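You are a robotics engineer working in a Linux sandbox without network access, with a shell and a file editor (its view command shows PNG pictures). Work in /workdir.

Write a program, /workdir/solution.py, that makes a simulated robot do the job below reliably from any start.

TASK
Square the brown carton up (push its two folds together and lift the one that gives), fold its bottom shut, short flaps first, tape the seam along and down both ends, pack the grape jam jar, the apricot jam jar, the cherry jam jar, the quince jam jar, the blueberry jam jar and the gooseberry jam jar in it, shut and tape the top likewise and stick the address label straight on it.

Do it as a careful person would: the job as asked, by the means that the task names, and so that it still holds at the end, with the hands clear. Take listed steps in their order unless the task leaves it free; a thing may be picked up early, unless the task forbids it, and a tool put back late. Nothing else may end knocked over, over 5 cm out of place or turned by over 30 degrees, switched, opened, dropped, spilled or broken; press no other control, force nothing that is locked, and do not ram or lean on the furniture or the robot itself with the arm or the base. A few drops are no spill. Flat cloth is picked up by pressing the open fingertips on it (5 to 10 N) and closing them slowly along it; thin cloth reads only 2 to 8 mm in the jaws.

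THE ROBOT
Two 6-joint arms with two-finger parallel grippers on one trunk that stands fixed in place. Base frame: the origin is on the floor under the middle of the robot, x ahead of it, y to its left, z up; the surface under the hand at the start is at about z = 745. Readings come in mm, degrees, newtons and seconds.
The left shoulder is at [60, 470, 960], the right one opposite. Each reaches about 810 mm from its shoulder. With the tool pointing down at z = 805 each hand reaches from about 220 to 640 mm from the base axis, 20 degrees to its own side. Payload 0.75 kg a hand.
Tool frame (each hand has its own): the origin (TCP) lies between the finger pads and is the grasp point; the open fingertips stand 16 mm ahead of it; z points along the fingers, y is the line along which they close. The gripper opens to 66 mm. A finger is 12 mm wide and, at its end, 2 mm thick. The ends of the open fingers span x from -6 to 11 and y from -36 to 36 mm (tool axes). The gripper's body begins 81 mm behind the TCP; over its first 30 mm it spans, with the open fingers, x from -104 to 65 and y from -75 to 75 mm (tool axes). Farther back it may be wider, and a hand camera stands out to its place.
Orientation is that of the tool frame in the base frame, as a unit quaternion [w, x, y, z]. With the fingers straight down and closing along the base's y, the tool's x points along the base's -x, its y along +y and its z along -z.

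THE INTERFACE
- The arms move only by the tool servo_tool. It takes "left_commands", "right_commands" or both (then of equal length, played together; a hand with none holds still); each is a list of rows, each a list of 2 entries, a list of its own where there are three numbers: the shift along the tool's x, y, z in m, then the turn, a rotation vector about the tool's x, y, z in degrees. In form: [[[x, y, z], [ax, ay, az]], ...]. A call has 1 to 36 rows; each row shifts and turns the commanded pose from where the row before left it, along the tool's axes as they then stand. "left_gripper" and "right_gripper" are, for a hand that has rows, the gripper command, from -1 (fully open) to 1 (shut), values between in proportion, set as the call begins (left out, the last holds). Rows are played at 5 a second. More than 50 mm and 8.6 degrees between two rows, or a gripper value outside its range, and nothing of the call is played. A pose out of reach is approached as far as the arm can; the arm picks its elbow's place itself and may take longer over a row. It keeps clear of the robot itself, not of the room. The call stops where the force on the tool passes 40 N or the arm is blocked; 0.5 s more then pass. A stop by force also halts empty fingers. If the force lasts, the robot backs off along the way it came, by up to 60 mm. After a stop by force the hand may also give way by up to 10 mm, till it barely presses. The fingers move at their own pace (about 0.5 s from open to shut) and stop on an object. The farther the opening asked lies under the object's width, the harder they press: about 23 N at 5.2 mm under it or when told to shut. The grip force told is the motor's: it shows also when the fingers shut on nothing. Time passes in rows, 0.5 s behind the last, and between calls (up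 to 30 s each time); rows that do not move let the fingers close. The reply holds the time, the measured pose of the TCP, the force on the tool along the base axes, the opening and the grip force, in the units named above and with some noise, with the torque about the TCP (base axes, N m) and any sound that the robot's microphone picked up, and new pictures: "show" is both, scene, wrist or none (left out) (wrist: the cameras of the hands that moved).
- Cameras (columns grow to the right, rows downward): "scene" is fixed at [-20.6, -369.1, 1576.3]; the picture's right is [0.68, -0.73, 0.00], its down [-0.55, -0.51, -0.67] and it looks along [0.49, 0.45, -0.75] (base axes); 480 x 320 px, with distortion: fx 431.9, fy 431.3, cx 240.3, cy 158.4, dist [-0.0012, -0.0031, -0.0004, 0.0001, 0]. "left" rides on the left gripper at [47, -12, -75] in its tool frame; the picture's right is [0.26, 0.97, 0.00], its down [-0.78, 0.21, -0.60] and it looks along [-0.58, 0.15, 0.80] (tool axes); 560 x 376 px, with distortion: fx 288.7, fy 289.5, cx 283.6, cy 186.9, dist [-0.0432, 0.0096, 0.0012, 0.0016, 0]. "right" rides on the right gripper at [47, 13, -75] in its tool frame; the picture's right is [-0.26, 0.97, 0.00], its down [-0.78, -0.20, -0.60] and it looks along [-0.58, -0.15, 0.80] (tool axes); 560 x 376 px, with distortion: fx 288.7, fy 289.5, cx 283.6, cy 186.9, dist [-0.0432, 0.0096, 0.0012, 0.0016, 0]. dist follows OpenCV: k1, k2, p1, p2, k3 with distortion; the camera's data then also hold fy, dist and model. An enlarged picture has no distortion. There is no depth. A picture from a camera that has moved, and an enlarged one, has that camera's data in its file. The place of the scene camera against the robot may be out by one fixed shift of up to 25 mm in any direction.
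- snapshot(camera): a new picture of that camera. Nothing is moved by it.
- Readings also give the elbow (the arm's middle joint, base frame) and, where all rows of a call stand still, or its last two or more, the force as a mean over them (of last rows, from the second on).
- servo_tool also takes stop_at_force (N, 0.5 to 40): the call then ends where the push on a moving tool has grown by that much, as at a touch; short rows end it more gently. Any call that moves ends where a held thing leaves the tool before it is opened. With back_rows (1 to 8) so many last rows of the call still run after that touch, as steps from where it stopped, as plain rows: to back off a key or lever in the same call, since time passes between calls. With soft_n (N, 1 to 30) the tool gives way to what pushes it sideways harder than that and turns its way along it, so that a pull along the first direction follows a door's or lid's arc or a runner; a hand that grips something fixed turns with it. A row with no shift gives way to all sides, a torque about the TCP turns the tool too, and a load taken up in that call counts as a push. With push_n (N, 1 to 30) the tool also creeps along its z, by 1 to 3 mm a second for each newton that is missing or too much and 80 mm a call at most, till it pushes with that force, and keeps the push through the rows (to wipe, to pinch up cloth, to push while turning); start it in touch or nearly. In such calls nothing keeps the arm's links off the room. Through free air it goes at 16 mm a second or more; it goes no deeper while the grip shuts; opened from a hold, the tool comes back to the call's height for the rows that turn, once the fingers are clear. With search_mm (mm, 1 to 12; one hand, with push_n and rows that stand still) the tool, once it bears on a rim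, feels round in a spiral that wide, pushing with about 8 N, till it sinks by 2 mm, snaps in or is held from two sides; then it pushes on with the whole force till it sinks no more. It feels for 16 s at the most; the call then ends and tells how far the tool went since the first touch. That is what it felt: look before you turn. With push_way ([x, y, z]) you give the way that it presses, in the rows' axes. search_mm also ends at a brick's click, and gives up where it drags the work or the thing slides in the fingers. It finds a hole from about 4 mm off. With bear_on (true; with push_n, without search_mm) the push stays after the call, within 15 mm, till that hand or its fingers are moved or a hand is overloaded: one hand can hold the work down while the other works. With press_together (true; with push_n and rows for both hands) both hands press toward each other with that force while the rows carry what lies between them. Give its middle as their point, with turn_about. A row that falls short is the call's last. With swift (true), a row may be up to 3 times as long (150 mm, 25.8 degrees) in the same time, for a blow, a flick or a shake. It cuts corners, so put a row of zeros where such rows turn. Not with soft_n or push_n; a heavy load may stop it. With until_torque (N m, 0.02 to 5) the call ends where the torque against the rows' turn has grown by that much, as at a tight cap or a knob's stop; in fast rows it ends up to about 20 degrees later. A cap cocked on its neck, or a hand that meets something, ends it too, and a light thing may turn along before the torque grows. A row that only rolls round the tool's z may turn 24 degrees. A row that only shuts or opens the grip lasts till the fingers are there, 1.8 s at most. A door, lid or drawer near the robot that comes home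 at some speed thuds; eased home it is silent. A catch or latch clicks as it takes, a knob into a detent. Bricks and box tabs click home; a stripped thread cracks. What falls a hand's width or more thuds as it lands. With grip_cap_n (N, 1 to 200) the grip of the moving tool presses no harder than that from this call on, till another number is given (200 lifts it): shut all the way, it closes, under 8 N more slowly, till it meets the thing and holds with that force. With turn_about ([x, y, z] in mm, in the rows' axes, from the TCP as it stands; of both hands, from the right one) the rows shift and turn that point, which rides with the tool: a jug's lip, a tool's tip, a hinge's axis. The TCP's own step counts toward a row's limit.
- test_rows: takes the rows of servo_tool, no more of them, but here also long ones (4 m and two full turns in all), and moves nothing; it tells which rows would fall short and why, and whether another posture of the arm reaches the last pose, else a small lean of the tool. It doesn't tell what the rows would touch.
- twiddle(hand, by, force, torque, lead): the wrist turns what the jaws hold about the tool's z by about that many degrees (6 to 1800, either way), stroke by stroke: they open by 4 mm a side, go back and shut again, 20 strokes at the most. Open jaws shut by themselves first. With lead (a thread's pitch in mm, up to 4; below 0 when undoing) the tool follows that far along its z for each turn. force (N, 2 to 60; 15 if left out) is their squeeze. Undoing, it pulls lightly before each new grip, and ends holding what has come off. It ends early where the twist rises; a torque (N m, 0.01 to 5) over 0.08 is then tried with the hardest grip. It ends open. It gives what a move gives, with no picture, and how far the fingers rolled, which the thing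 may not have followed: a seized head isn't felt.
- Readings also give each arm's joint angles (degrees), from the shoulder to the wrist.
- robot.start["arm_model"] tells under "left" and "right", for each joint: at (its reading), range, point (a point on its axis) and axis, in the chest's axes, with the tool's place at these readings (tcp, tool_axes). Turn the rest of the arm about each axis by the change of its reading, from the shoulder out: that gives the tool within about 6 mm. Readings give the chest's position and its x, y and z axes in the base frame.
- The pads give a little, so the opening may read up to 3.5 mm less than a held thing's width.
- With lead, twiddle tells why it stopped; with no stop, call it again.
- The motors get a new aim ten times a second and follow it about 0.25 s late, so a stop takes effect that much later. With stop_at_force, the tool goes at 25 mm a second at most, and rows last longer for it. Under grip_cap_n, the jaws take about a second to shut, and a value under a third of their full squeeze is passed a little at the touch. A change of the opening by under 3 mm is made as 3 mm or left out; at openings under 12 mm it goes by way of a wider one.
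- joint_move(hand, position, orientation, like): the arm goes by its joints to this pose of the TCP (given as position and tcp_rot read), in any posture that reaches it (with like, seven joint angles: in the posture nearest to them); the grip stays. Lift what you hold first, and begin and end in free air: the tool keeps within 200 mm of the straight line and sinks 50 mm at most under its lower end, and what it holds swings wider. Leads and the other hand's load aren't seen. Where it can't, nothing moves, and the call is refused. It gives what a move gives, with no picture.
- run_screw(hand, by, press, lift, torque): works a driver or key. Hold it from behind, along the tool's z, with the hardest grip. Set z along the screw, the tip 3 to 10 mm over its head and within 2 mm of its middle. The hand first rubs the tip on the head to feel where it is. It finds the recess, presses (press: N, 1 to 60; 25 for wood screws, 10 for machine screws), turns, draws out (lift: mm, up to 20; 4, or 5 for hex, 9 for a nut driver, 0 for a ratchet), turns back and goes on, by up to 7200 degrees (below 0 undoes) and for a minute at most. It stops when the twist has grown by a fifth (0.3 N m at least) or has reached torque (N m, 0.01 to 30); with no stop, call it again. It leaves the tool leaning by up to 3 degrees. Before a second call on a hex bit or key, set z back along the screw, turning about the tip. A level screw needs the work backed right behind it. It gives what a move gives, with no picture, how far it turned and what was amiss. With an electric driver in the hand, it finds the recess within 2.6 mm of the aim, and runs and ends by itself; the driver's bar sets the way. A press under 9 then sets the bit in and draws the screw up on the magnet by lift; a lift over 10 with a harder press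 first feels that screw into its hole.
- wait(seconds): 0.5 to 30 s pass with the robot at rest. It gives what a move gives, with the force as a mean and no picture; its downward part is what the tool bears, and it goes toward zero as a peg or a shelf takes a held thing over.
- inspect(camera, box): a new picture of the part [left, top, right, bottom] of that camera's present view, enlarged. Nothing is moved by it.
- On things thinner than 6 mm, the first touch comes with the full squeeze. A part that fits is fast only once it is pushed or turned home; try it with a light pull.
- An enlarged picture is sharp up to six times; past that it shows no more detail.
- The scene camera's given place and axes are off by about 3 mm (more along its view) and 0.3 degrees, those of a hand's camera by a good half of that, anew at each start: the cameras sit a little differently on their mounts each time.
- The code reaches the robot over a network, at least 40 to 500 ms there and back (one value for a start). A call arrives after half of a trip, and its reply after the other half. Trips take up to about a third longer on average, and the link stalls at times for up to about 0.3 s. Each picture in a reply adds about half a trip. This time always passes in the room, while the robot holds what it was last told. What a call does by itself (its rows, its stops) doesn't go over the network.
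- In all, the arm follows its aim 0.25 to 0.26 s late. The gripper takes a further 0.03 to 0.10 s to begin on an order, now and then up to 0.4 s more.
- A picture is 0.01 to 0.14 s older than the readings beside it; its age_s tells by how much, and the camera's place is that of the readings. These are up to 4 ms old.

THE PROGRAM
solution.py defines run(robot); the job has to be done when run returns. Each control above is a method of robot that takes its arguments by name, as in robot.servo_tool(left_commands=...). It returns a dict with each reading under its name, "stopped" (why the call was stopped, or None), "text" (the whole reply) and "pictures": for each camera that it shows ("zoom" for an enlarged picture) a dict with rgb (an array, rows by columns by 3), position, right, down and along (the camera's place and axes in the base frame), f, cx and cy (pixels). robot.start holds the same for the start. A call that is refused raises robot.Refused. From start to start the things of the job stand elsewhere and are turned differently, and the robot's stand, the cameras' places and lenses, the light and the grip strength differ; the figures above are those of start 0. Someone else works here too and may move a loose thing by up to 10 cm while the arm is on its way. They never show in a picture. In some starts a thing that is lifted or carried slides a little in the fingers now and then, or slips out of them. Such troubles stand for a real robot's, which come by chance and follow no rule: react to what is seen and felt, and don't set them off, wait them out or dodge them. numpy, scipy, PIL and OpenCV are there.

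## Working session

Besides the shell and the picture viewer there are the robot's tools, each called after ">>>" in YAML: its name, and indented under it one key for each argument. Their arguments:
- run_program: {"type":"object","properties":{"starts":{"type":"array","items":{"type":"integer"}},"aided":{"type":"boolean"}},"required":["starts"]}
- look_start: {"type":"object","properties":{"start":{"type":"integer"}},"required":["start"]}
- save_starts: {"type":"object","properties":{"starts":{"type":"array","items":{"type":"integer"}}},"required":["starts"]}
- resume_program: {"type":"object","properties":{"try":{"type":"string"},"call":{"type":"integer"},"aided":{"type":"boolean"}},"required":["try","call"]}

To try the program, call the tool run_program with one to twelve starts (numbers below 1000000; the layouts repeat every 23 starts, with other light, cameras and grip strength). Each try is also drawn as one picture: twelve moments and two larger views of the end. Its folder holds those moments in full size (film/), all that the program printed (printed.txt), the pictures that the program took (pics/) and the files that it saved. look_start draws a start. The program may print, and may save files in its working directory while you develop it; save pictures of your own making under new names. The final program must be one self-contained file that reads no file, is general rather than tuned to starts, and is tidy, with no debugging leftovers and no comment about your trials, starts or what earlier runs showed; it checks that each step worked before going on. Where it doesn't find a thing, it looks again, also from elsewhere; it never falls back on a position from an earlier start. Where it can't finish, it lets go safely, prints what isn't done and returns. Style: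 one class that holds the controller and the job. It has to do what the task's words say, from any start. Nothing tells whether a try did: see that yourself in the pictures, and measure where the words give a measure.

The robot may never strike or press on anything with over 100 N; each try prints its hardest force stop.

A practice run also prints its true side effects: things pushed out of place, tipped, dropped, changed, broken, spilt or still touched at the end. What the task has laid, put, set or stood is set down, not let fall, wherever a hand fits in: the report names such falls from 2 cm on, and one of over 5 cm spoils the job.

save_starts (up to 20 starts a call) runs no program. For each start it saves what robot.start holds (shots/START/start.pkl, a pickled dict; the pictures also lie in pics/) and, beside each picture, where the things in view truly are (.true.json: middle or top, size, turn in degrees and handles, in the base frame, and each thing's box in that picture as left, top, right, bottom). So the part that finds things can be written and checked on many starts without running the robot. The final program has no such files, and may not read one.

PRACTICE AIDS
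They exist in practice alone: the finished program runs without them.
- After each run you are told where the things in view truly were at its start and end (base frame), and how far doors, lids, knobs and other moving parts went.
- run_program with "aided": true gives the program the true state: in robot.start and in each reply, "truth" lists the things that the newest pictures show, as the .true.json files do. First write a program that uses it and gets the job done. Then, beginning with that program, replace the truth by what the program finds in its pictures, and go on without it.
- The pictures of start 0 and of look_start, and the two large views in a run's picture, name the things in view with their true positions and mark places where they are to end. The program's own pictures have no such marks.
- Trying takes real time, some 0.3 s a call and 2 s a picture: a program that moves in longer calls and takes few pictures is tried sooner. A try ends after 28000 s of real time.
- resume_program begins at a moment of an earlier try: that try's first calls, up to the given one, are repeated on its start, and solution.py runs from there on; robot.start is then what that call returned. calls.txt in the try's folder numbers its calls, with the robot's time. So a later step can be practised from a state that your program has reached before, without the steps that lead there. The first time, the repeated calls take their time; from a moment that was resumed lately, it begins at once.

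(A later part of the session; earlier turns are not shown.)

```bash
cd /workdir && wc -l p1_geo.py p2_img.py p2b_fit.py p3_ctl.py p4_vis.py p5_job.py dev2.py && cat mk.sh && cat p1_geo.py
```

```text
  482 p1_geo.py
   85 p2_img.py
  190 p2b_fit.py
  277 p3_ctl.py
   87 p4_vis.py
  651 p5_job.py
  192 dev2.py
 1964 total
#!/bin/sh
# mk.sh ["RESUME=(..)"] : dev build
cd /workdir; (cat p1_geo.py p2_img.py p2b_fit.py p3_ctl.py p4_vis.py p5_job.py dev2.py; for a in "$@"; do echo "$a"; done) > solution.py; python3 -m py_compile solution.py
"""Set up a flat carton, pack six jam jars in it, tape it shut and label it."""
from functools import cache, partial
from heapq import heappop, heappush
from itertools import product, takewhile

import cv2
import numpy as np
from scipy.optimize import least_squares, linear_sum_assignment
from scipy.spatial.transform import Rotation

HANDS = ("left", "right")
SIDE = {"left": -1, "right": 1}
EX, EY, EZ = np.eye(3)
TABLE = 745.0

# The arm: its six joints leave out the third reading, which never moves.
LIMITS = np.array([[-175, 175], [-104, 70], [2, 178], [-175, 175], [-105, 126], [-175, 175.0]])
PEDESTAL, UPPER_ARM, FOREARM, HAND, ELBOW_BEND = 127.0, 305.94, 300.0, 199.7, 11.31
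FRICTION = np.array([0.245, 0.19, 0.41, 0.09, 0.09, 0.26])
FRICTION_OF_LOAD = np.array([0, 0.37, 0, 0, 0, 0])
SOFTNESS = np.array([0.65, 0.169, 0.144, 0.58, 0.412, 0.93])
LEVERS = np.array([8, 8, 6, 3, 3.5, 0.8])
TIP = np.array([3, 0, 16.0])
CAMERA = np.array([47, 0, -75.0])
NO_LOAD = 0.0, np.zeros(3), np.zeros((0, 3))

# The carton: half its inner length and width, its board, and its flaps (long, short).
LONG, SHORT, BOARD = 100.0, 70.0, 3.5
HINGE, FLAP = (48.5, 44.5), (70.0, 71.0)
OPEN, SHUT = (0, 0, 0, 0), (90, 90, 90, 90)
WORK_YAW = -36.5

# The jars in the order of packing, and where they go in the carton.
JARS = ("grape", "apricot", "cherry", "quince", "blueberry", "gooseberry")
SLOTS = ((1, -1), (-1, -1), (1, 1), (-1, 1), (0, -1), (0, 1))
JAR_RADIUS, JAR_HEIGHT, LID_LEVEL = 25.0, 57.0, TABLE + 67

# The tape gun in its own frame: from the middle of the handle, x toward the roller and z along the roll's axis.
ROLL, ROLLER = np.array([126, 24, 0.0]), np.array([234.5, -34, 0.0])
GUN_LEVEL, GUN_MASS, GUN_CENTRE = TABLE + 29, 0.62, np.array([109, 28, 0.0])

LABEL_LENGTH, LABEL_WIDTH, LABEL_LEVEL = 114.0, 76.0, TABLE + 75

# Colours, as log ratios of red to green and green to blue: the table's, and for others their angle in that plane,
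# how far it may be off and their least depth.
WOOD = np.array([0.33, 0.38])
HUES = {"grape": (-52, 40, 0.1), "apricot": (67, 16, 0.5), "cherry": (7, 28, 0.2), "quince": (88, 18, 0.3),
        "blueberry": (-116, 35, 0.15), "gooseberry": (126, 30, 0.2), "red": (7, 30, 0.2), "tape": (72, 16, 0.7)}


# ---------------------------------------------------------------------- vectors and poses

def vec(*a):
    return np.array(a, float)


def unit(v):
    return np.asarray(v, float) / np.linalg.norm(v)


def rot(axis, degrees=1.0):
    return cv2.Rodrigues(np.asarray(axis, float) * np.radians(degrees))[0]


def rotvec(R):
    return Rotation.from_matrix(R).as_rotvec(degrees=True)


def cos(degrees):
    return np.cos(np.radians(degrees))


def sin(degrees):
    return np.sin(np.radians(degrees))


def wrap(degrees):
    return (degrees + 180) % 360 - 180


def heading(yaw):
    return vec(cos(yaw), sin(yaw), 0)


def yaw_of(way):
    return np.degrees(np.arctan2(way[1], way[0]))


def slant(toward, lean):
    """The way down, leaning by so many degrees toward a level way."""
    return toward * sin(lean) - EZ * cos(lean)


def frame(z, x=None, y=None):
    """Axes with the given z, and x or y as near as may be to the one given."""
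    z = unit(z)
    if x is None:
        x = np.cross(y, z)
    x = unit(x - z * (z @ x))
    return np.c_[x, np.cross(z, x), z]


def down(yaw=0.0, pitch=0.0, roll=0.0):
    """Tool axes with the fingers down; a negative pitch leans them toward the yaw's way."""
    return rot(EZ, yaw) @ rot(EY, pitch) @ rot(EX, roll) @ np.diag([-1.0, 1, -1])


def tips_at(point, R):
    """The pose that has the middle of the fingertips at the point."""
    return point - R @ TIP, R


def moved(pose, by):
    return pose[0] + by, pose[1]


def backed(pose, distance):
    return moved(pose, -distance * pose[1][:, 2])


def fork(point, way, lean, side, roll, width):
    """The rear finger's pad at the point, to push along a level way; the hand leans back, and aside by `side`."""
    R = rot(way, side) @ frame(slant(way, lean), x=roll * np.cross(way, EZ))
    across = R[:, 1] * np.sign(R[:, 1] @ way)
    return tips_at(point + across * width / 2 + 6 * abs(sin(side)) * EZ, R)


def claw(point, way, aside, rise, roll):
    """One open finger's pad at the point, facing along the way and upward; the hand comes in from aside."""
    face = (way * cos(12) - aside * sin(12)) * cos(22) + EZ * sin(22)
    level = unit(np.cross(EZ, face))
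    level *= np.sign(level @ aside)
    upward = np.cross(face, level)
    back = level * cos(rise) + upward * np.sign(upward[2]) * sin(rise)
    R = frame(-back * cos(5) - face * sin(5), y=roll * (face * cos(5) - back * sin(5)))
    return tips_at(point + R @ vec(-6 * np.sign(R[:, 0] @ way), 33 * roll, 0), R)


def looking(target, yaw, rise, distance, roll=0):
    """The pose from which the hand's camera sees the target clear of the fingers."""
    way = slant(heading(yaw), 90 - rise)
    R = rot(way, roll) @ down(yaw, rise - 60)
    return target - distance * way - R @ CAMERA, R


def line(start, waypoints, step=30.0, turn=6.0, about=TIP):
    """Poses along straight legs, on which the tool point `about` moves evenly."""
    (p0, R0), poses = start, []
    for p, R in waypoints:
        v, a, b = rotvec(R0.T @ R), p0 + R0 @ about, p + R @ about
        n = int(np.ceil(max(1, np.linalg.norm(p - p0) / step, np.linalg.norm(v) / turn)))
        for t in np.arange(1, n + 1) / n:
            Rt = R0 @ rot(v, t)
            poses.append((a + (b - a) * t - Rt @ about, Rt))
        p0, R0 = p, R
    return poses


def best(options, score, enough=10.0):
    """The first option that scores enough, else the best one, with its score."""
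    top = None, -9999.0
    for option in options:
        value = score(option)
        if value >= enough:
            return option, value
        if value > top[1] + 0.3:
            top = option, value
    return top


# ---------------------------------------------------------------------- the arms

def arm_at(hand, tilt=(0, 0)):
    """An arm's side, shoulder and base axes, with its pedestal tilted about x and y."""
    axes = rot((*tilt, 0))
    return SIDE[hand], vec(60, -470 * SIDE[hand], 960 - PEDESTAL) + PEDESTAL * axes[:, 2], axes


AS_READ = {hand: arm_at(hand) for hand in HANDS}


def chain(arm, q):
    """Elbow, wrist, tool axes and joint axes at these joint angles."""
    s, shoulder, base = arm
    R1 = base @ rot(EZ, s * q[0])
    R3 = R1 @ rot(EY, q[1] + q[2])
    R4 = R3 @ rot(EZ, s * q[3])
    R = R4 @ rot(EY, q[4]) @ rot(EZ, s * q[5])
    elbow = shoulder + R1 @ vec(sin(q[1] + ELBOW_BEND), 0, cos(q[1] + ELBOW_BEND)) * UPPER_ARM
    axes = np.array([s * R1[:, 2], R1[:, 1], R1[:, 1], s * R3[:, 2], R4[:, 1], s * R[:, 2]])
    return elbow, elbow + R3[:, 2] * FOREARM, R, axes


def fk(arm, q):
    _, wrist, R, _ = chain(arm, q)
    return wrist + R[:, 2] * HAND, R


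def ik(arm, pose, near=None, flip=0):
    """Joint angles for a pose: those nearest to `near`, else with the given wrist flip; None if out of reach."""
    (s, shoulder, base), (p, R) = arm, pose
    w = (p - R[:, 2] * HAND - shoulder) @ base
    d = np.linalg.norm(w)
    if not 60 < d < UPPER_ARM + FOREARM - 1:
        return None
    lift = np.degrees(np.arccos((UPPER_ARM**2 + d * d - FOREARM**2) / (2 * UPPER_ARM * d)))
    bend = np.degrees(np.arccos((UPPER_ARM**2 + FOREARM**2 - d * d) / (2 * UPPER_ARM * FOREARM)))
    q1, q2, q3 = yaw_of(w), np.degrees(np.arccos(w[2] / d)) - lift - ELBOW_BEND, 180 - bend + ELBOW_BEND
    M = (base @ rot(EZ, q1) @ rot(EY, q2 + q3)).T @ R
    q4, q5, q6 = yaw_of(M[:, 2]), np.degrees(np.arccos(np.clip(M[2, 2], -1, 1))), yaw_of((-M[2, 0], M[2, 1]))
    both = [vec(s * q1, q2, q3, s * q4, q5, s * q6),
            vec(s * q1, q2, q3, s * wrap(q4 + 180), -q5, s * wrap(q6 + 180))]
    if near is None:
        return both[flip]
    return min((near + wrap(q - near) for q in both), key=lambda q: abs(q - near).sum())


def follow(arm, poses, q):
    """Joint angles along the poses, going on from q; None if one is out of reach."""
    angles = []
    for pose in poses:
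        q = None if q is None else ik(arm, pose, q)
        if q is None:
            return None
        angles.append(q)
    return np.array(angles)


def margin(q):
    """Degrees left to the nearest joint limit."""
    return -999.0 if q is None else min((q - LIMITS[:, 0]).min(), (LIMITS[:, 1] - q).min())


def comfort(angles):
    """How far a run of joint angles keeps from the limits, a straight wrist and a straight elbow."""
    if angles is None:
        return -999.0
    return 2 * min(margin(angles) - 6, (angles[:, 4] * np.sign(angles[0, 4])).min() - 10, angles[:, 2].min() - 28)


def sag(arm, q, load, push):
    """Degrees by which each joint gives way to gravity and to the tool's push.

    The load is a mass and its place in the tool; the push is a force in the base frame and its place in the tool.
    """
    elbow, wrist, R, axes = chain(arm, q)
    shoulder, weight = arm[1], -9.81 * EZ
    forces = [((shoulder + elbow) / 2, 0.55 * weight), ((elbow + wrist) / 2, 0.78 * weight),
              (wrist + R @ vec(-9, 0, 95), 0.87 * weight), (wrist + R @ (load[1] + HAND * EZ), load[0] * weight),
              (wrist + R @ (push[3:] + HAND * EZ), -push[:3])]
    places, forces = np.array(forces).transpose(1, 0, 2)
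    pivots = zip([shoulder] * 2 + [elbow] + [wrist] * 3, (0, 0, 1, 2, 2, 2), axes)
    return SOFTNESS * [np.cross(places[k:] - pivot, forces[k:]).sum(0) @ axis for pivot, k, axis in pivots] / 1000


# ---------------------------------------------------------------------- shapes and distances

def block(low, high, place=(0, 0, 0), axes=np.eye(3)):
    """A box from corner to corner in the given frame, as its middle, axes and half sizes."""
    low, high = vec(*low), vec(*high)
    return place + axes @ (low + high) / 2, axes, abs(high - low) / 2


def skin(blocks, spacing=20.0):
    """Points all over the faces of the blocks."""
    points = []
    for middle, axes, half in blocks:
        grid = np.stack(np.meshgrid(*[np.linspace(-1, 1, 2 + int(2 * h / spacing)) for h in half]), -1).reshape(-1, 3)
        points.append(middle + (grid[abs(grid).max(1) == 1] * half) @ axes.T)
    return np.concatenate(points)


def gaps(points, blocks):
    """Each point's distance from the nearest block; negative inside one."""
    out = np.full(len(points), 99.0)
    centre, radius = (points.max(0) + points.min(0)) / 2, np.linalg.norm(np.ptp(points, axis=0)) / 2
    for middle, axes, half in blocks:
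        if (abs((centre - middle) @ axes) - half).max() < radius + 40:
            d = abs((points - middle) @ axes) - half
            out = np.minimum(out, np.sqrt((np.maximum(d, 0) ** 2).sum(1)) + np.minimum(d.max(1), 0))
    return out


# The gripper's body in the tool frame: rail, hand camera, depth camera and motor.
BODY = [block((-22, -75, -108), (22, 75, -81)), block((20, -28, -104), (65, 28, -76)),
        block((-104, -23, -147), (-40, 23, -103)), block((-42, -32, -200), (28, 32, -108))]
BODY_SKIN = skin(BODY, 24)
PLATFORM = block((-300, -700, 774), (184, 700, 845))
TABLE_TOP = block((0, -900, TABLE - 99), (999, 900, TABLE))
GUN = [block((-65, -11, -15), (70, 11, 15)), block((70, -30, -29), (180, 78, 29)),
       block((150, -47, -29), (246, 0, 29))]


def finger_skin(width):
    """Points on the edges of both tapered fingers, from their tips back."""
    t = np.linspace(0, 90, 10)
    x, inner, outer = np.minimum(6 + 0.33 * t, 30), 0.09 * t, np.minimum(2 + 0.42 * t, 24)
    return np.stack([np.c_[TIP[0] + a * x, b * (width / 2 + y), TIP[2] - t]
                     for a in (-1, 1) for b in (-1, 1) for y in (inner, outer)], 1).reshape(-1, 3)


def clearance(arm, q, blocks, width=66.0):
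    """The distance of hand and forearm from the blocks; only the fingers may come down to the table."""
    elbow, wrist, R, _ = chain(arm, q)
    hand = wrist + (np.r_[BODY_SKIN, finger_skin(width)] + HAND * EZ) @ R.T
    return min(gaps(hand, blocks).min(), gaps(np.linspace(wrist, elbow, 9), blocks).min() - 42,
               hand[:len(BODY_SKIN), 2].min() - TABLE)


def arm_blocks(arm, q):
    elbow, wrist, R, _ = chain(arm, q)
    p = wrist + HAND * R[:, 2]
    return [(p + R @ middle, R, half) for middle, _, half in BODY] + [
        block((-20, -45, -81), (20, 45, -20), p, R),
        block((-40, -40, -30), (40, 40, FOREARM), wrist, frame(elbow - wrist, x=EZ + 0.01))]


# ---------------------------------------------------------------------- the carton

def carton(x, y, yaw, roll=0, skew=90, upper=OPEN, lower=OPEN):
    """A carton's state. Its own z runs from the lower to the upper flaps; `skew` is 90 when it is square.

    The flaps are given by how far they are folded in, on the walls at its -y, +x, +y and -x.
    """
    return vec(x, y, yaw, roll, skew, *upper, *lower)


def carton_corners(state):
    side = vec(cos(state[4]), sin(state[4]), 0)
    return [a * LONG * EX + b * SHORT * side for a, b in ((-1, -1), (1, -1), (1, 1), (-1, 1))]


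def own_plates(state):
    """The four walls and the eight flaps as blocks, in the carton's own frame."""
    corners, walls, flaps = carton_corners(state), [], [[], []]
    for k in range(4):
        a, b = corners[k], corners[(k + 1) % 4]
        half, hinge = (LONG, SHORT)[k % 2], HINGE[k % 2]
        along = (b - a) / (2 * half)
        axes = np.array([[along[0], -along[1], 0], [along[1], along[0], 0], [0, 0, 1]])
        middle = (a + b) / 2 - BOARD / 2 * axes[:, 1]
        walls.append((middle, axes, vec(half, BOARD / 2, hinge)))
        for end, sign in enumerate((1, -1)):
            turned = axes @ rot(EX, -sign * state[5 + 4 * end + k])
            flaps[end].append((middle + sign * (hinge * EZ + FLAP[k % 2] / 2 * turned[:, 2]), turned,
                               vec(half - 2, BOARD / 2, FLAP[k % 2] / 2)))
    return walls + flaps[0] + flaps[1]


def carton_pose(state, own=None):
    """The carton's middle and axes as it rests on the table."""
    K = rot(EZ, state[2]) @ rot(EX, state[3])
    lowest = min(K[2] @ middle - abs(K[2] @ axes) @ half for middle, axes, half in own or own_plates(state))
    return vec(state[0], state[1], TABLE - lowest), K


def plates(state):
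    own = own_plates(state)
    M, K = carton_pose(state, own)
    return [(M + K @ middle, K @ axes, half) for middle, axes, half in own]


def hinge_of(M, way, long):
    """The middle of the upper hinge whose flap folds along the way."""
    return M - ((SHORT if long else LONG) + BOARD / 2) * way + HINGE[not long] * EZ


def on_flap(M, way, long, angle, radius):
    """A point on the outside of that flap, folded in by the angle."""
    return hinge_of(M, way, long) + rot(np.cross(EZ, way), angle) @ (radius * EZ - BOARD / 2 * way)


def pinching(state, flap, angle, radius, along, lean, roll):
    """The jaws on an upper flap of the upright carton, from above and leaning along the flap."""
    middle, axes, half = plates(state)[flap]
    way, edge = axes[:, 1], -axes[:, 0]
    turn = rot(edge, angle)
    return tips_at(middle + half[2] * EZ + turn @ (radius * EZ + along * edge),
                   turn @ frame(slant(edge, lean), y=roll * way))


def changed(state, place=None, yaw=None, roll=None, skew=None, upper=None):
    new = state.copy()
    for part, value in ((slice(2), place), (2, yaw), (3, roll), (4, skew), (slice(5, 9), upper)):
        if value is not None:
            new[part] = value
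    return new


def outline(*states):
    return np.concatenate([skin(plates(state), 40) for state in states])


def ground(state):
    """The point of the table under the carton's middle, and the level ways along and across the carton."""
    return vec(state[0], state[1], TABLE), heading(state[2]), heading(state[2] + 90)


def diagonal(skew):
    """The length of the diagonal between the two folds, and its angle from the long walls."""
    half = LONG * EX + SHORT * heading(skew)
    return 2 * np.linalg.norm(half), yaw_of(half)


# ---------------------------------------------------------------------- how the hands meet the carton

def squeezing(hand, turn, along, roll, state, gap=0, up=0):
    """Both open fingers against the edge of the flat that faces this way from its length."""
    middle, out, edge = ground(changed(state, yaw=state[2] + turn))
    half = LONG + SHORT + 2 if turn % 180 == 0 else HINGE[0] + FLAP[0]
    out = out * -SIDE[hand]
    return tips_at(middle + along * edge + (half + gap + 6) * out + (up + 1) * EZ, frame(slant(-out, 8), x=roll * out))


def pinning(side, state, lean, turn, roll, across, height):
    """The shut fingers, aslant, on the ledge by which the flat's lower flap juts out on the right (side 1) or left."""
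    middle, u, v = ground(state)
    v = side * v
    way = rot(EZ, side * turn) @ v
    R = frame(slant(way, lean), x=roll * np.cross(way, EZ))
    return tips_at(middle - 80 * u - (across + 1 + 6 * abs(sin(turn))) * v + (height + 1.4) * EZ, R)


def hooking(side, aside, rise, state, angle, beyond=0, radius=2 * SHORT):
    """One finger behind the flat's far fold, which has risen by the angle."""
    middle, u, v = ground(state)
    point = middle + (LONG - SHORT + beyond + radius * cos(angle)) * u + side * aside * v + radius * sin(angle) * EZ
    return claw(point, -u, side * v, rise, side)


def cradling(hand, place, skew, gap=0):
    """The half-open jaws round a fold of the standing tube, whose folds lie left and right of the place."""
    length, angle = diagonal(skew)
    out = -SIDE[hand] * heading(90 - angle + skew / 2)
    point = vec(*place, TABLE + 138) - SIDE[hand] * (length / 2 + gap) * EY
    R = frame(slant(-out, 60), x=-EZ)
    return tips_at(point + out * (BOARD - 13 * cos(skew / 2)) / sin(skew / 2) + 6 * R[:, 0] * np.sign(R[:, 0] @ out), R)


def carrying(start, end, lift, flap, along, turn, pitch, roll):
    """Poses that take an upper long flap in the jaws, lift the carton by it and set it down in another state.

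    The jaws bend the flap outward: by the pitch as they take it, and then by as much as the carton's weight does.
    """
    own, outward = own_plates(start), (flap - 1) * EY
    point = own[flap][0] + vec(along, 0, HINGE[0] + 14)

    def holding(share, bend):
        (M, K), bent = carton_pose(start + (end - start) * share, own), rot(np.cross(EZ, outward), bend)
        return tips_at(M + K @ point, K @ bent @ frame(rot(EY, turn) @ -EZ, y=roll * EY))

    taking, down_again = holding(0, pitch), moved(holding(1, 8), 3 * EZ)
    held = [moved(holding(share, 10), lift * EZ) for share in np.linspace(max(pitch - 10, 0) / 90, 1, 10)]
    landing = moved(down_again, 14 * EZ - 14 * rot(EZ, end[2]) @ outward)
    return [moved(taking, 75 * carton_pose(start, own)[1][:, 2]), taking, *held, landing, down_again, backed(down_again, 80)]


def folding(M, way, long, width, along, lean, side, roll, angle, radius, out=0):
    """A finger's pad on the outside of a flap."""
    point = on_flap(M, way, long, angle, radius) + along * np.cross(EZ, way) - out * way
    return fork(point, way, lean, side, roll, width)


def creeping(M, way, along, side, roll, angle, radius, out=0, lean=None):
    """The shut fingers on the outside of a long flap, with the hand far over to one end of it."""
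    edge = np.cross(EZ, way)
    lean = np.interp(angle, (0, 90), (28, 10)) if lean is None else lean
    point = on_flap(M, way, True, angle, radius) + along * edge - out * way + 6 * sin(side) * EZ
    return tips_at(point, rot(edge, -lean) @ frame(slant(edge, side), y=roll * way))


def tipping(hand, roll, point, yaw, swing, gap):
    """A finger's pad on an end wall, level with the point."""
    way = -SIDE[hand] * heading(yaw)
    R = rot(heading(yaw), -swing) @ frame(slant(way, 30), x=roll * heading(yaw + 90))
    return tips_at(point - (LONG + BOARD + gap) * way + 33 * R[:, 1] * np.sign(R[:, 1] @ way), R)


def gun_axes(u, tilt):
    """The gun's axes as it runs against the way u, roller down; a negative tilt has the roller trail."""
    x, z = slant(-u, tilt), np.cross(u, EZ)
    return np.c_[x, np.cross(z, x), z]
```

```bash
cd /workdir && cat p2_img.py p2b_fit.py
```

```text
# ---------------------------------------------------------------------- pictures

def project(view, points):
    """Pixels of base-frame points in a view; points behind the camera land far outside."""
    X = (np.asarray(points, float) - view["C"]) @ view["R"]
    z = np.maximum(X[..., 2], 1e-3)
    x, y = np.clip(X[..., 0] / z, -2, 2), np.clip(X[..., 1] / z, -2, 2)
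    k1, k2, p1, p2, _ = view["dist"]
    r2 = x * x + y * y
    g = 1 + k1 * r2 + k2 * r2 * r2
    return np.stack([view["cx"] + view["f"] * (x * g + 2 * p1 * x * y + p2 * (r2 + 2 * x * x)),
                     view["cy"] + view["fy"] * (y * g + p1 * (r2 + 2 * y * y) + 2 * p2 * x * y)], -1)


def sample(image, pixels, nearest=False):
    """The image's values at an array of pixels; zero outside."""
    u = np.asarray(pixels, np.float32)
    if not u.size:
        return np.zeros(u.shape[:-1] + image.shape[2:])
    flat = u if u.ndim == 3 else u.reshape(1, -1, 2)
    out = cv2.remap(image, flat[..., 0], flat[..., 1], cv2.INTER_NEAREST if nearest else cv2.INTER_LINEAR)
    return out.reshape(u.shape[:-1] + image.shape[2:])


def clear_of_fingers(rgb):
    """Mask of a hand's picture without the large black shapes at its lower rim."""
    level = cv2.GaussianBlur(rgb.max(2), (0, 0), 1.5)
    dark = (level < 0.27 * np.percentile(level, 85)).astype(np.uint8)
    _, parts = cv2.connectedComponents(cv2.morphologyEx(dark, cv2.MORPH_OPEN, np.ones((5, 5))))
    rim = np.r_[parts[-1], parts[110:, 0], parts[110:, -1]]
    return cv2.erode(1 - np.isin(parts, rim[rim > 0]).astype(np.uint8), np.ones((7, 7)), borderValue=0)


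def camera_pose(view, errors):
    """Where a hand's camera truly is, given the errors of the joints' zeros, of its seat and of the pedestal."""
    p, R = fk(arm_at(view["hand"], errors[12:]), view["q"] + errors[:6])
    place, axes = view["in_tool"]
    return p + R @ (place + errors[6:9]), R @ rot(errors[9:12]) @ axes


def table_features(view):
    """SIFT features of the view laid flat on the table: places, rays and descriptors."""
    cell, height = 1.25, TABLE + 5
    x, y = np.meshgrid(np.arange(170, 900, cell), np.arange(-750, 750, cell))
    plane = np.stack([x, y, np.full_like(x, height)], -1)
    pixels = project(view, plane)
    flat = sample(cv2.cvtColor(view["rgb"], cv2.COLOR_RGB2GRAY), pixels)
    mask = sample(cv2.erode(view["clear"], np.ones((7, 7))), pixels, nearest=True)
    mask[np.linalg.norm(plane - view["C"], axis=-1) > 2.0 * (view["C"][2] - TABLE)] = 0
    sift = cv2.SIFT_create(contrastThreshold=0.01, edgeThreshold=12)
    keys = {(round(k.pt[0]), round(k.pt[1])): k for k in sift.detect(flat, mask) if k.size > 3}
    for key in keys.values():
        key.angle = 0
    keys, descriptors = sift.compute(flat, list(keys.values()))
    if len(keys) < 10:
        return None
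    places = np.array([[170 + k.pt[0] * cell, -750 + k.pt[1] * cell, height] for k in keys])
    return places, (places - view["C"]) @ view["R"], np.sqrt(descriptors / descriptors.sum(1, keepdims=True))


def matched_rays(one, other):
    """Pairs of rays to the same marks on the table, from the features of two views."""
    distance = np.sqrt(np.maximum(2 - 2 * one[2] @ other[2].T, 0))
    distance[np.linalg.norm(one[0][:, None] - other[0], axis=2) > 95] = 2
    nearest, two = distance.argmin(1), np.partition(distance, 1, axis=1)
    mutual = distance.argmin(0)[nearest] == np.arange(len(nearest))
    i = np.flatnonzero(mutual & (two[:, 0] < np.minimum(0.85 * two[:, 1], 0.55)))
    if len(i) >= 10:
        _, inliers = cv2.findHomography(one[0][i, :2], other[0][nearest[i], :2], cv2.RANSAC, 2.5)
        if inliers is not None and inliers.sum() >= 10:
            i = i[inliers[:, 0] > 0][:80]
            return np.stack([one[1][i], other[1][nearest[i]]], 1)
    return np.zeros((0, 2, 3))


def common_marks(views):
    """For each mark that two views share: the numbers of those views, and their rays to it."""
    features = [(k, found) for k, found in enumerate(map(table_features, views)) if found]
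    matches = [((a, b), matched_rays(one, other)) for a, one in features for b, other in features if b < a]
    pairs = np.array([pair for pair, rays in matches for _ in rays])
    if len(pairs) < 200:
        raise RuntimeError("the table shows too few marks")
    return pairs, np.concatenate([rays for _, rays in matches])


# ---------------------------------------------------------------------- colours

def log_colours(rgb):
    """Log brightness, and the log ratios of red to green and of green to blue."""
    r, g, b = np.log(cv2.GaussianBlur(rgb.astype(np.float32), (0, 0), 0.7) + 6).transpose(2, 0, 1)
    return np.stack([(r + g) / 2, r - g, g - b], -1)


def table_tint(views):
    """By how much a camera's colour ratios on the table differ from those of its wood in white light."""
    x, y = np.meshgrid(np.arange(280, 600, 8), np.arange(-600, 600, 8))
    plane, seen = np.stack([x, y, np.full_like(x, TABLE)], -1), []
    for view in views:
        pixels = project(view, plane)
        seen.append(sample(log_colours(view["rgb"]), pixels)[sample(view["clear"], pixels, nearest=True) > 0, 1:])
    red, yellow = np.concatenate(seen).T
    red, excess = red[red > 0.13], (yellow - red)[red > 0.13]
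    wood = excess < np.percentile(excess, 20)
    for _ in range(6):
        wood = abs(excess - np.median(excess[wood])) < 0.05
    return np.median(red[wood]) + vec(0, np.median(excess[wood])) - WOOD


def likeness(view, colour):
    """Two channels: how much each pixel looks like the named colour (0 to 1), and its log brightness."""
    if colour not in view:
        light, red, yellow = (log_colours(view["rgb"]) - np.float32([0, *view["tint"]])).transpose(2, 0, 1)
        depth = np.hypot(red, yellow)
        if colour == "card":
            tests = (yellow - 0.92 * red - 0.1) / 0.09, (red - 0.04) / 0.05, light - 2.6
        elif colour == "white":
            tests = (0.22 - depth) / 0.1, (light - np.percentile(light, 85) + 0.45) / 0.3
        else:
            hue, width, least = HUES[colour]
            tests = 2 - 2 * abs(wrap(np.degrees(np.arctan2(yellow, red)) - hue)) / width, (depth - least) / 0.15, light - 3
        view[colour] = np.stack([np.prod(np.clip(tests, 0, 1), 0), light], -1).astype(np.float32)
    return view[colour]


# ---------------------------------------------------------------------- fitting sheets to pictures
# A sheet is a block whose faces look along its y. A shape makes sheets of a row of numbers: x, y, yaw and more.

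def level(middle, yaw, length, width, thickness=0.1):
    return middle, rot(EZ, yaw) @ rot(EX, 90), vec(length, thickness, width) / 2


def disc(middle, radius, thickness):
    return [level(middle, yaw, 2 * radius, 0.4 * radius, thickness) for yaw in np.arange(0, 180, 22.5)]


def lid_shape(x, height=LID_LEVEL):
    return disc(vec(*x[:2], height - 5), JAR_RADIUS - 1, 10)


def gun_shape(x):
    middle, axes = vec(*x[:2], GUN_LEVEL), rot(EZ, x[2])
    return [level(middle + 2 * axes[:, 0], x[2], 134, 22, 20), *disc(middle + axes @ ROLL + 26 * EZ, 38, 0.1)]


def label_shape(x, height=LABEL_LEVEL):
    return [level(vec(*x[:2], height), x[2], LABEL_LENGTH, LABEL_WIDTH)]


def board_shape(x):
    return [level(vec(*x[:2], TABLE + 5), x[2], 270, 180, 10)]


def leaflet_shape(x):
    return [block((-210, 0, 0), (210, 2, 282), vec(*x[:2], TABLE), rot(EZ, x[2] - 90) @ rot(EX, -20))]


def first_hits(origin, ways, blocks):
    """For rays along unit ways: the number of the first block met (-1 for none), and how far off it is."""
    middles, axes, halves = map(np.array, zip(*blocks))
    start = np.einsum("bj,bjk->bk", origin - middles, axes)
    step = 1 / (np.einsum("nj,bjk->nbk", ways, axes, optimize=True) + 1e-9)
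    near, far = (-start * step - halves * abs(step)).max(2), (-start * step + halves * abs(step)).min(2)
    distance = np.where((near < far) & (near > 0), near, 9999)
    return np.where(distance.min(1) < 9999, distance.argmin(1), -1), distance.min(1)


@cache
def rim_of(length, width):
    """Points round a rectangle of these half sizes in the plane of x and z, and the outward ways there."""
    def spaced(half):
        return np.linspace(-half, half, 2 * max(1, round(half / 6)) + 1)[1::2]

    return np.array([(a * length, 0, t, a, 0, 0) for a in (-1, 1) for t in spaced(width)]
                    + [(t, 0, a * width, 0, 0, a) for a in (-1, 1) for t in spaced(length)])


def rims(sheets):
    """Points round the sheets: the number of each one's sheet, its place and its outward way."""
    parts = [(k, middle, axes, rim_of(half[0], half[2])) for k, (middle, axes, half) in enumerate(sheets)]
    return (np.concatenate([[k] * len(rim) for k, _, _, rim in parts]),
            np.concatenate([middle + rim[:, :3] @ axes.T for _, middle, axes, rim in parts]),
            np.concatenate([rim[:, 3:] @ axes.T for _, _, axes, rim in parts]))


def seen_edges(origin, sheets, others=()):
    """The rim points that show as edges from a place: their numbers, places and ways across, and which are outline."""
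    owner, points, outward = rims(sheets)
    _, axes, halves = map(np.array, zip(*sheets))
    normals, rays = axes[owner, :, 1], points - origin
    distance = np.linalg.norm(rays, axis=1, keepdims=True)
    across = np.cross(rays, np.cross(outward, normals))
    across *= (np.sign((across * outward).sum(1)) / np.linalg.norm(across, axis=1))[:, None]
    points = points + across * (halves[owner, 1] * abs((across * normals).sum(1)))[:, None]
    front, depth = first_hits(origin, (points - across - origin) / distance, [*sheets, *others])
    behind, beyond = first_hits(origin, (points + 3 * across - origin) / distance, sheets)
    flush = (behind >= 0) & (abs(beyond - distance[:, 0]) < 25) & (abs((axes[behind, :, 1] * normals).sum(1)) > 0.96)
    i = np.flatnonzero(((front == owner) | (depth > distance[:, 0] - 8)) & ~flush)
    return i, points[i], across[i], behind[i] < 0


def edge_offsets(view, colour, points, across, outline, reach):
    """Each point's pixel, mm per pixel across its edge, how far that way the picture has an edge, and how clear."""
    pixels = project(view, points)
    normal = project(view, points + across) - pixels
    scale = np.linalg.norm(normal, axis=1, keepdims=True)
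    normal, steps = normal / scale, np.arange(-16, 17) * np.maximum(0.7, reach * scale / 7)
    lines = pixels[:, None] + steps[..., None] * normal[:, None]
    profile = sum(sample(likeness(view, colour), lines + t * normal[:, None, ::-1] * (1, -1)) for t in range(-4, 5, 2)) / 5
    drop = 0.4 * (profile[:, :-4] - profile[:, 4:]) + 0.6 * (profile[:, 1:-3] - profile[:, 3:-1])
    contrast, steps = np.tanh(abs(drop[..., 1]) / 0.3), steps[:, 2:-2]
    strength = np.where(outline[:, None], 0.7 * drop[..., 0] + 0.3 * contrast, 0.7 * contrast).clip(0)
    weights = (strength * np.exp(-0.5 * (steps / (reach * scale + 0.7)) ** 2)) ** 6 + 1e-30
    weights *= abs(np.arange(steps.shape[1]) - weights.argmax(1)[:, None]) <= 2
    weights /= weights.sum(1, keepdims=True)
    return pixels, normal / scale, (weights * steps).sum(1) / scale[:, 0], (weights * strength).sum(1)


def fit(views, colour, shape, start, spread, others=(), reaches=(10, 7, 5, 4, 3, 2, 2)):
    """Move the shape's numbers, by about their spread at most, till its edges lie on those in the views.

    Gives the numbers, and for each edge point in sight how well the pictures bear it out (0 to 1).
    """
    x, free, support = vec(*start), np.flatnonzero(spread), []
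    for reach in reaches:
        sheets, support = shape(x), []
        moves = np.array([rims(shape(x + 0.1 * np.eye(len(x))[k]))[1] for k in free]) / 0.1 - rims(sheets)[1] / 0.1
        stiffness = vec(*spread)[free] ** -2
        H, pull = np.diag(stiffness), (start - x)[free] * stiffness
        for view in views:
            found = seen_edges(view["C"], sheets, others)
            clear = sample(view["clear"], project(view, found[1]), nearest=True) > 0
            if clear.any():
                i, points, across, outline = (part[clear] for part in found)
                pixels, normal, offset, strength = edge_offsets(view, colour, points, across, outline, reach)
                J = ((project(view, points + moves[:, i]) - pixels) * normal).sum(2)
                weight = 0.3 * strength**2 / (reach**2 / 2 + offset**2)
                H, pull = H + J * weight @ J.T, pull + J @ (weight * offset)
                support += list(np.minimum(strength / 0.45, 1) * np.exp(-(offset / 3.5) ** 2))
        x[free] += np.linalg.solve(H, pull)
    return x, np.array(support)


def merit(support):
    """How much speaks for a fit, less what speaks against it."""
    return (support - 0.35).sum()


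def borne_out(support):
    return support.sum() / (len(support) + 3)


def search(views, colour, shape, guess, span, turns, pitch):
    """The three likeliest starts for a fit, from a sweep of the shape's outline over places and turns."""
    grid = np.mgrid[-span:span + 1:pitch, -span:span + 1:pitch, :1].reshape(3, -1).T
    images = [np.where(view["clear"], likeness(view, colour)[..., 0] + 1, -99).astype(np.float32) for view in views]
    found = []
    for turn in turns:
        x, total = guess + turn * np.eye(len(guess))[2], -1e-6 * (grid**2).sum(1)
        sheets = shape(x)
        for view, image in zip(views, images):
            _, points, across, outline = seen_edges(view["C"], sheets)
            inside, outside = (sample(image, project(view, grid[:, None] + (points + side * pitch * across)[outline]), True)
                               for side in (-0.7, 0.7))
            total += np.where(np.minimum(inside, outside) > 0, inside - outside, 0).sum(1)
        x[:2] += grid[total.argmax(), :2]
        found.append((total.max(), x))
    return [x for _, x in sorted(found, key=lambda pair: -pair[0])[:3]]


def locate(views, colour, shape, guesses, spread, span, turns=(0,), pitch=8, others=()):
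    """The best fit of the shape within the span and the turns of one of the guesses."""
    starts = [start for guess in guesses for start in [guess, *search(views, colour, shape, guess, span, turns, pitch)]]
    return max((fit(views, colour, shape, start, spread, others) for start in starts), key=lambda found: merit(found[1]))
```

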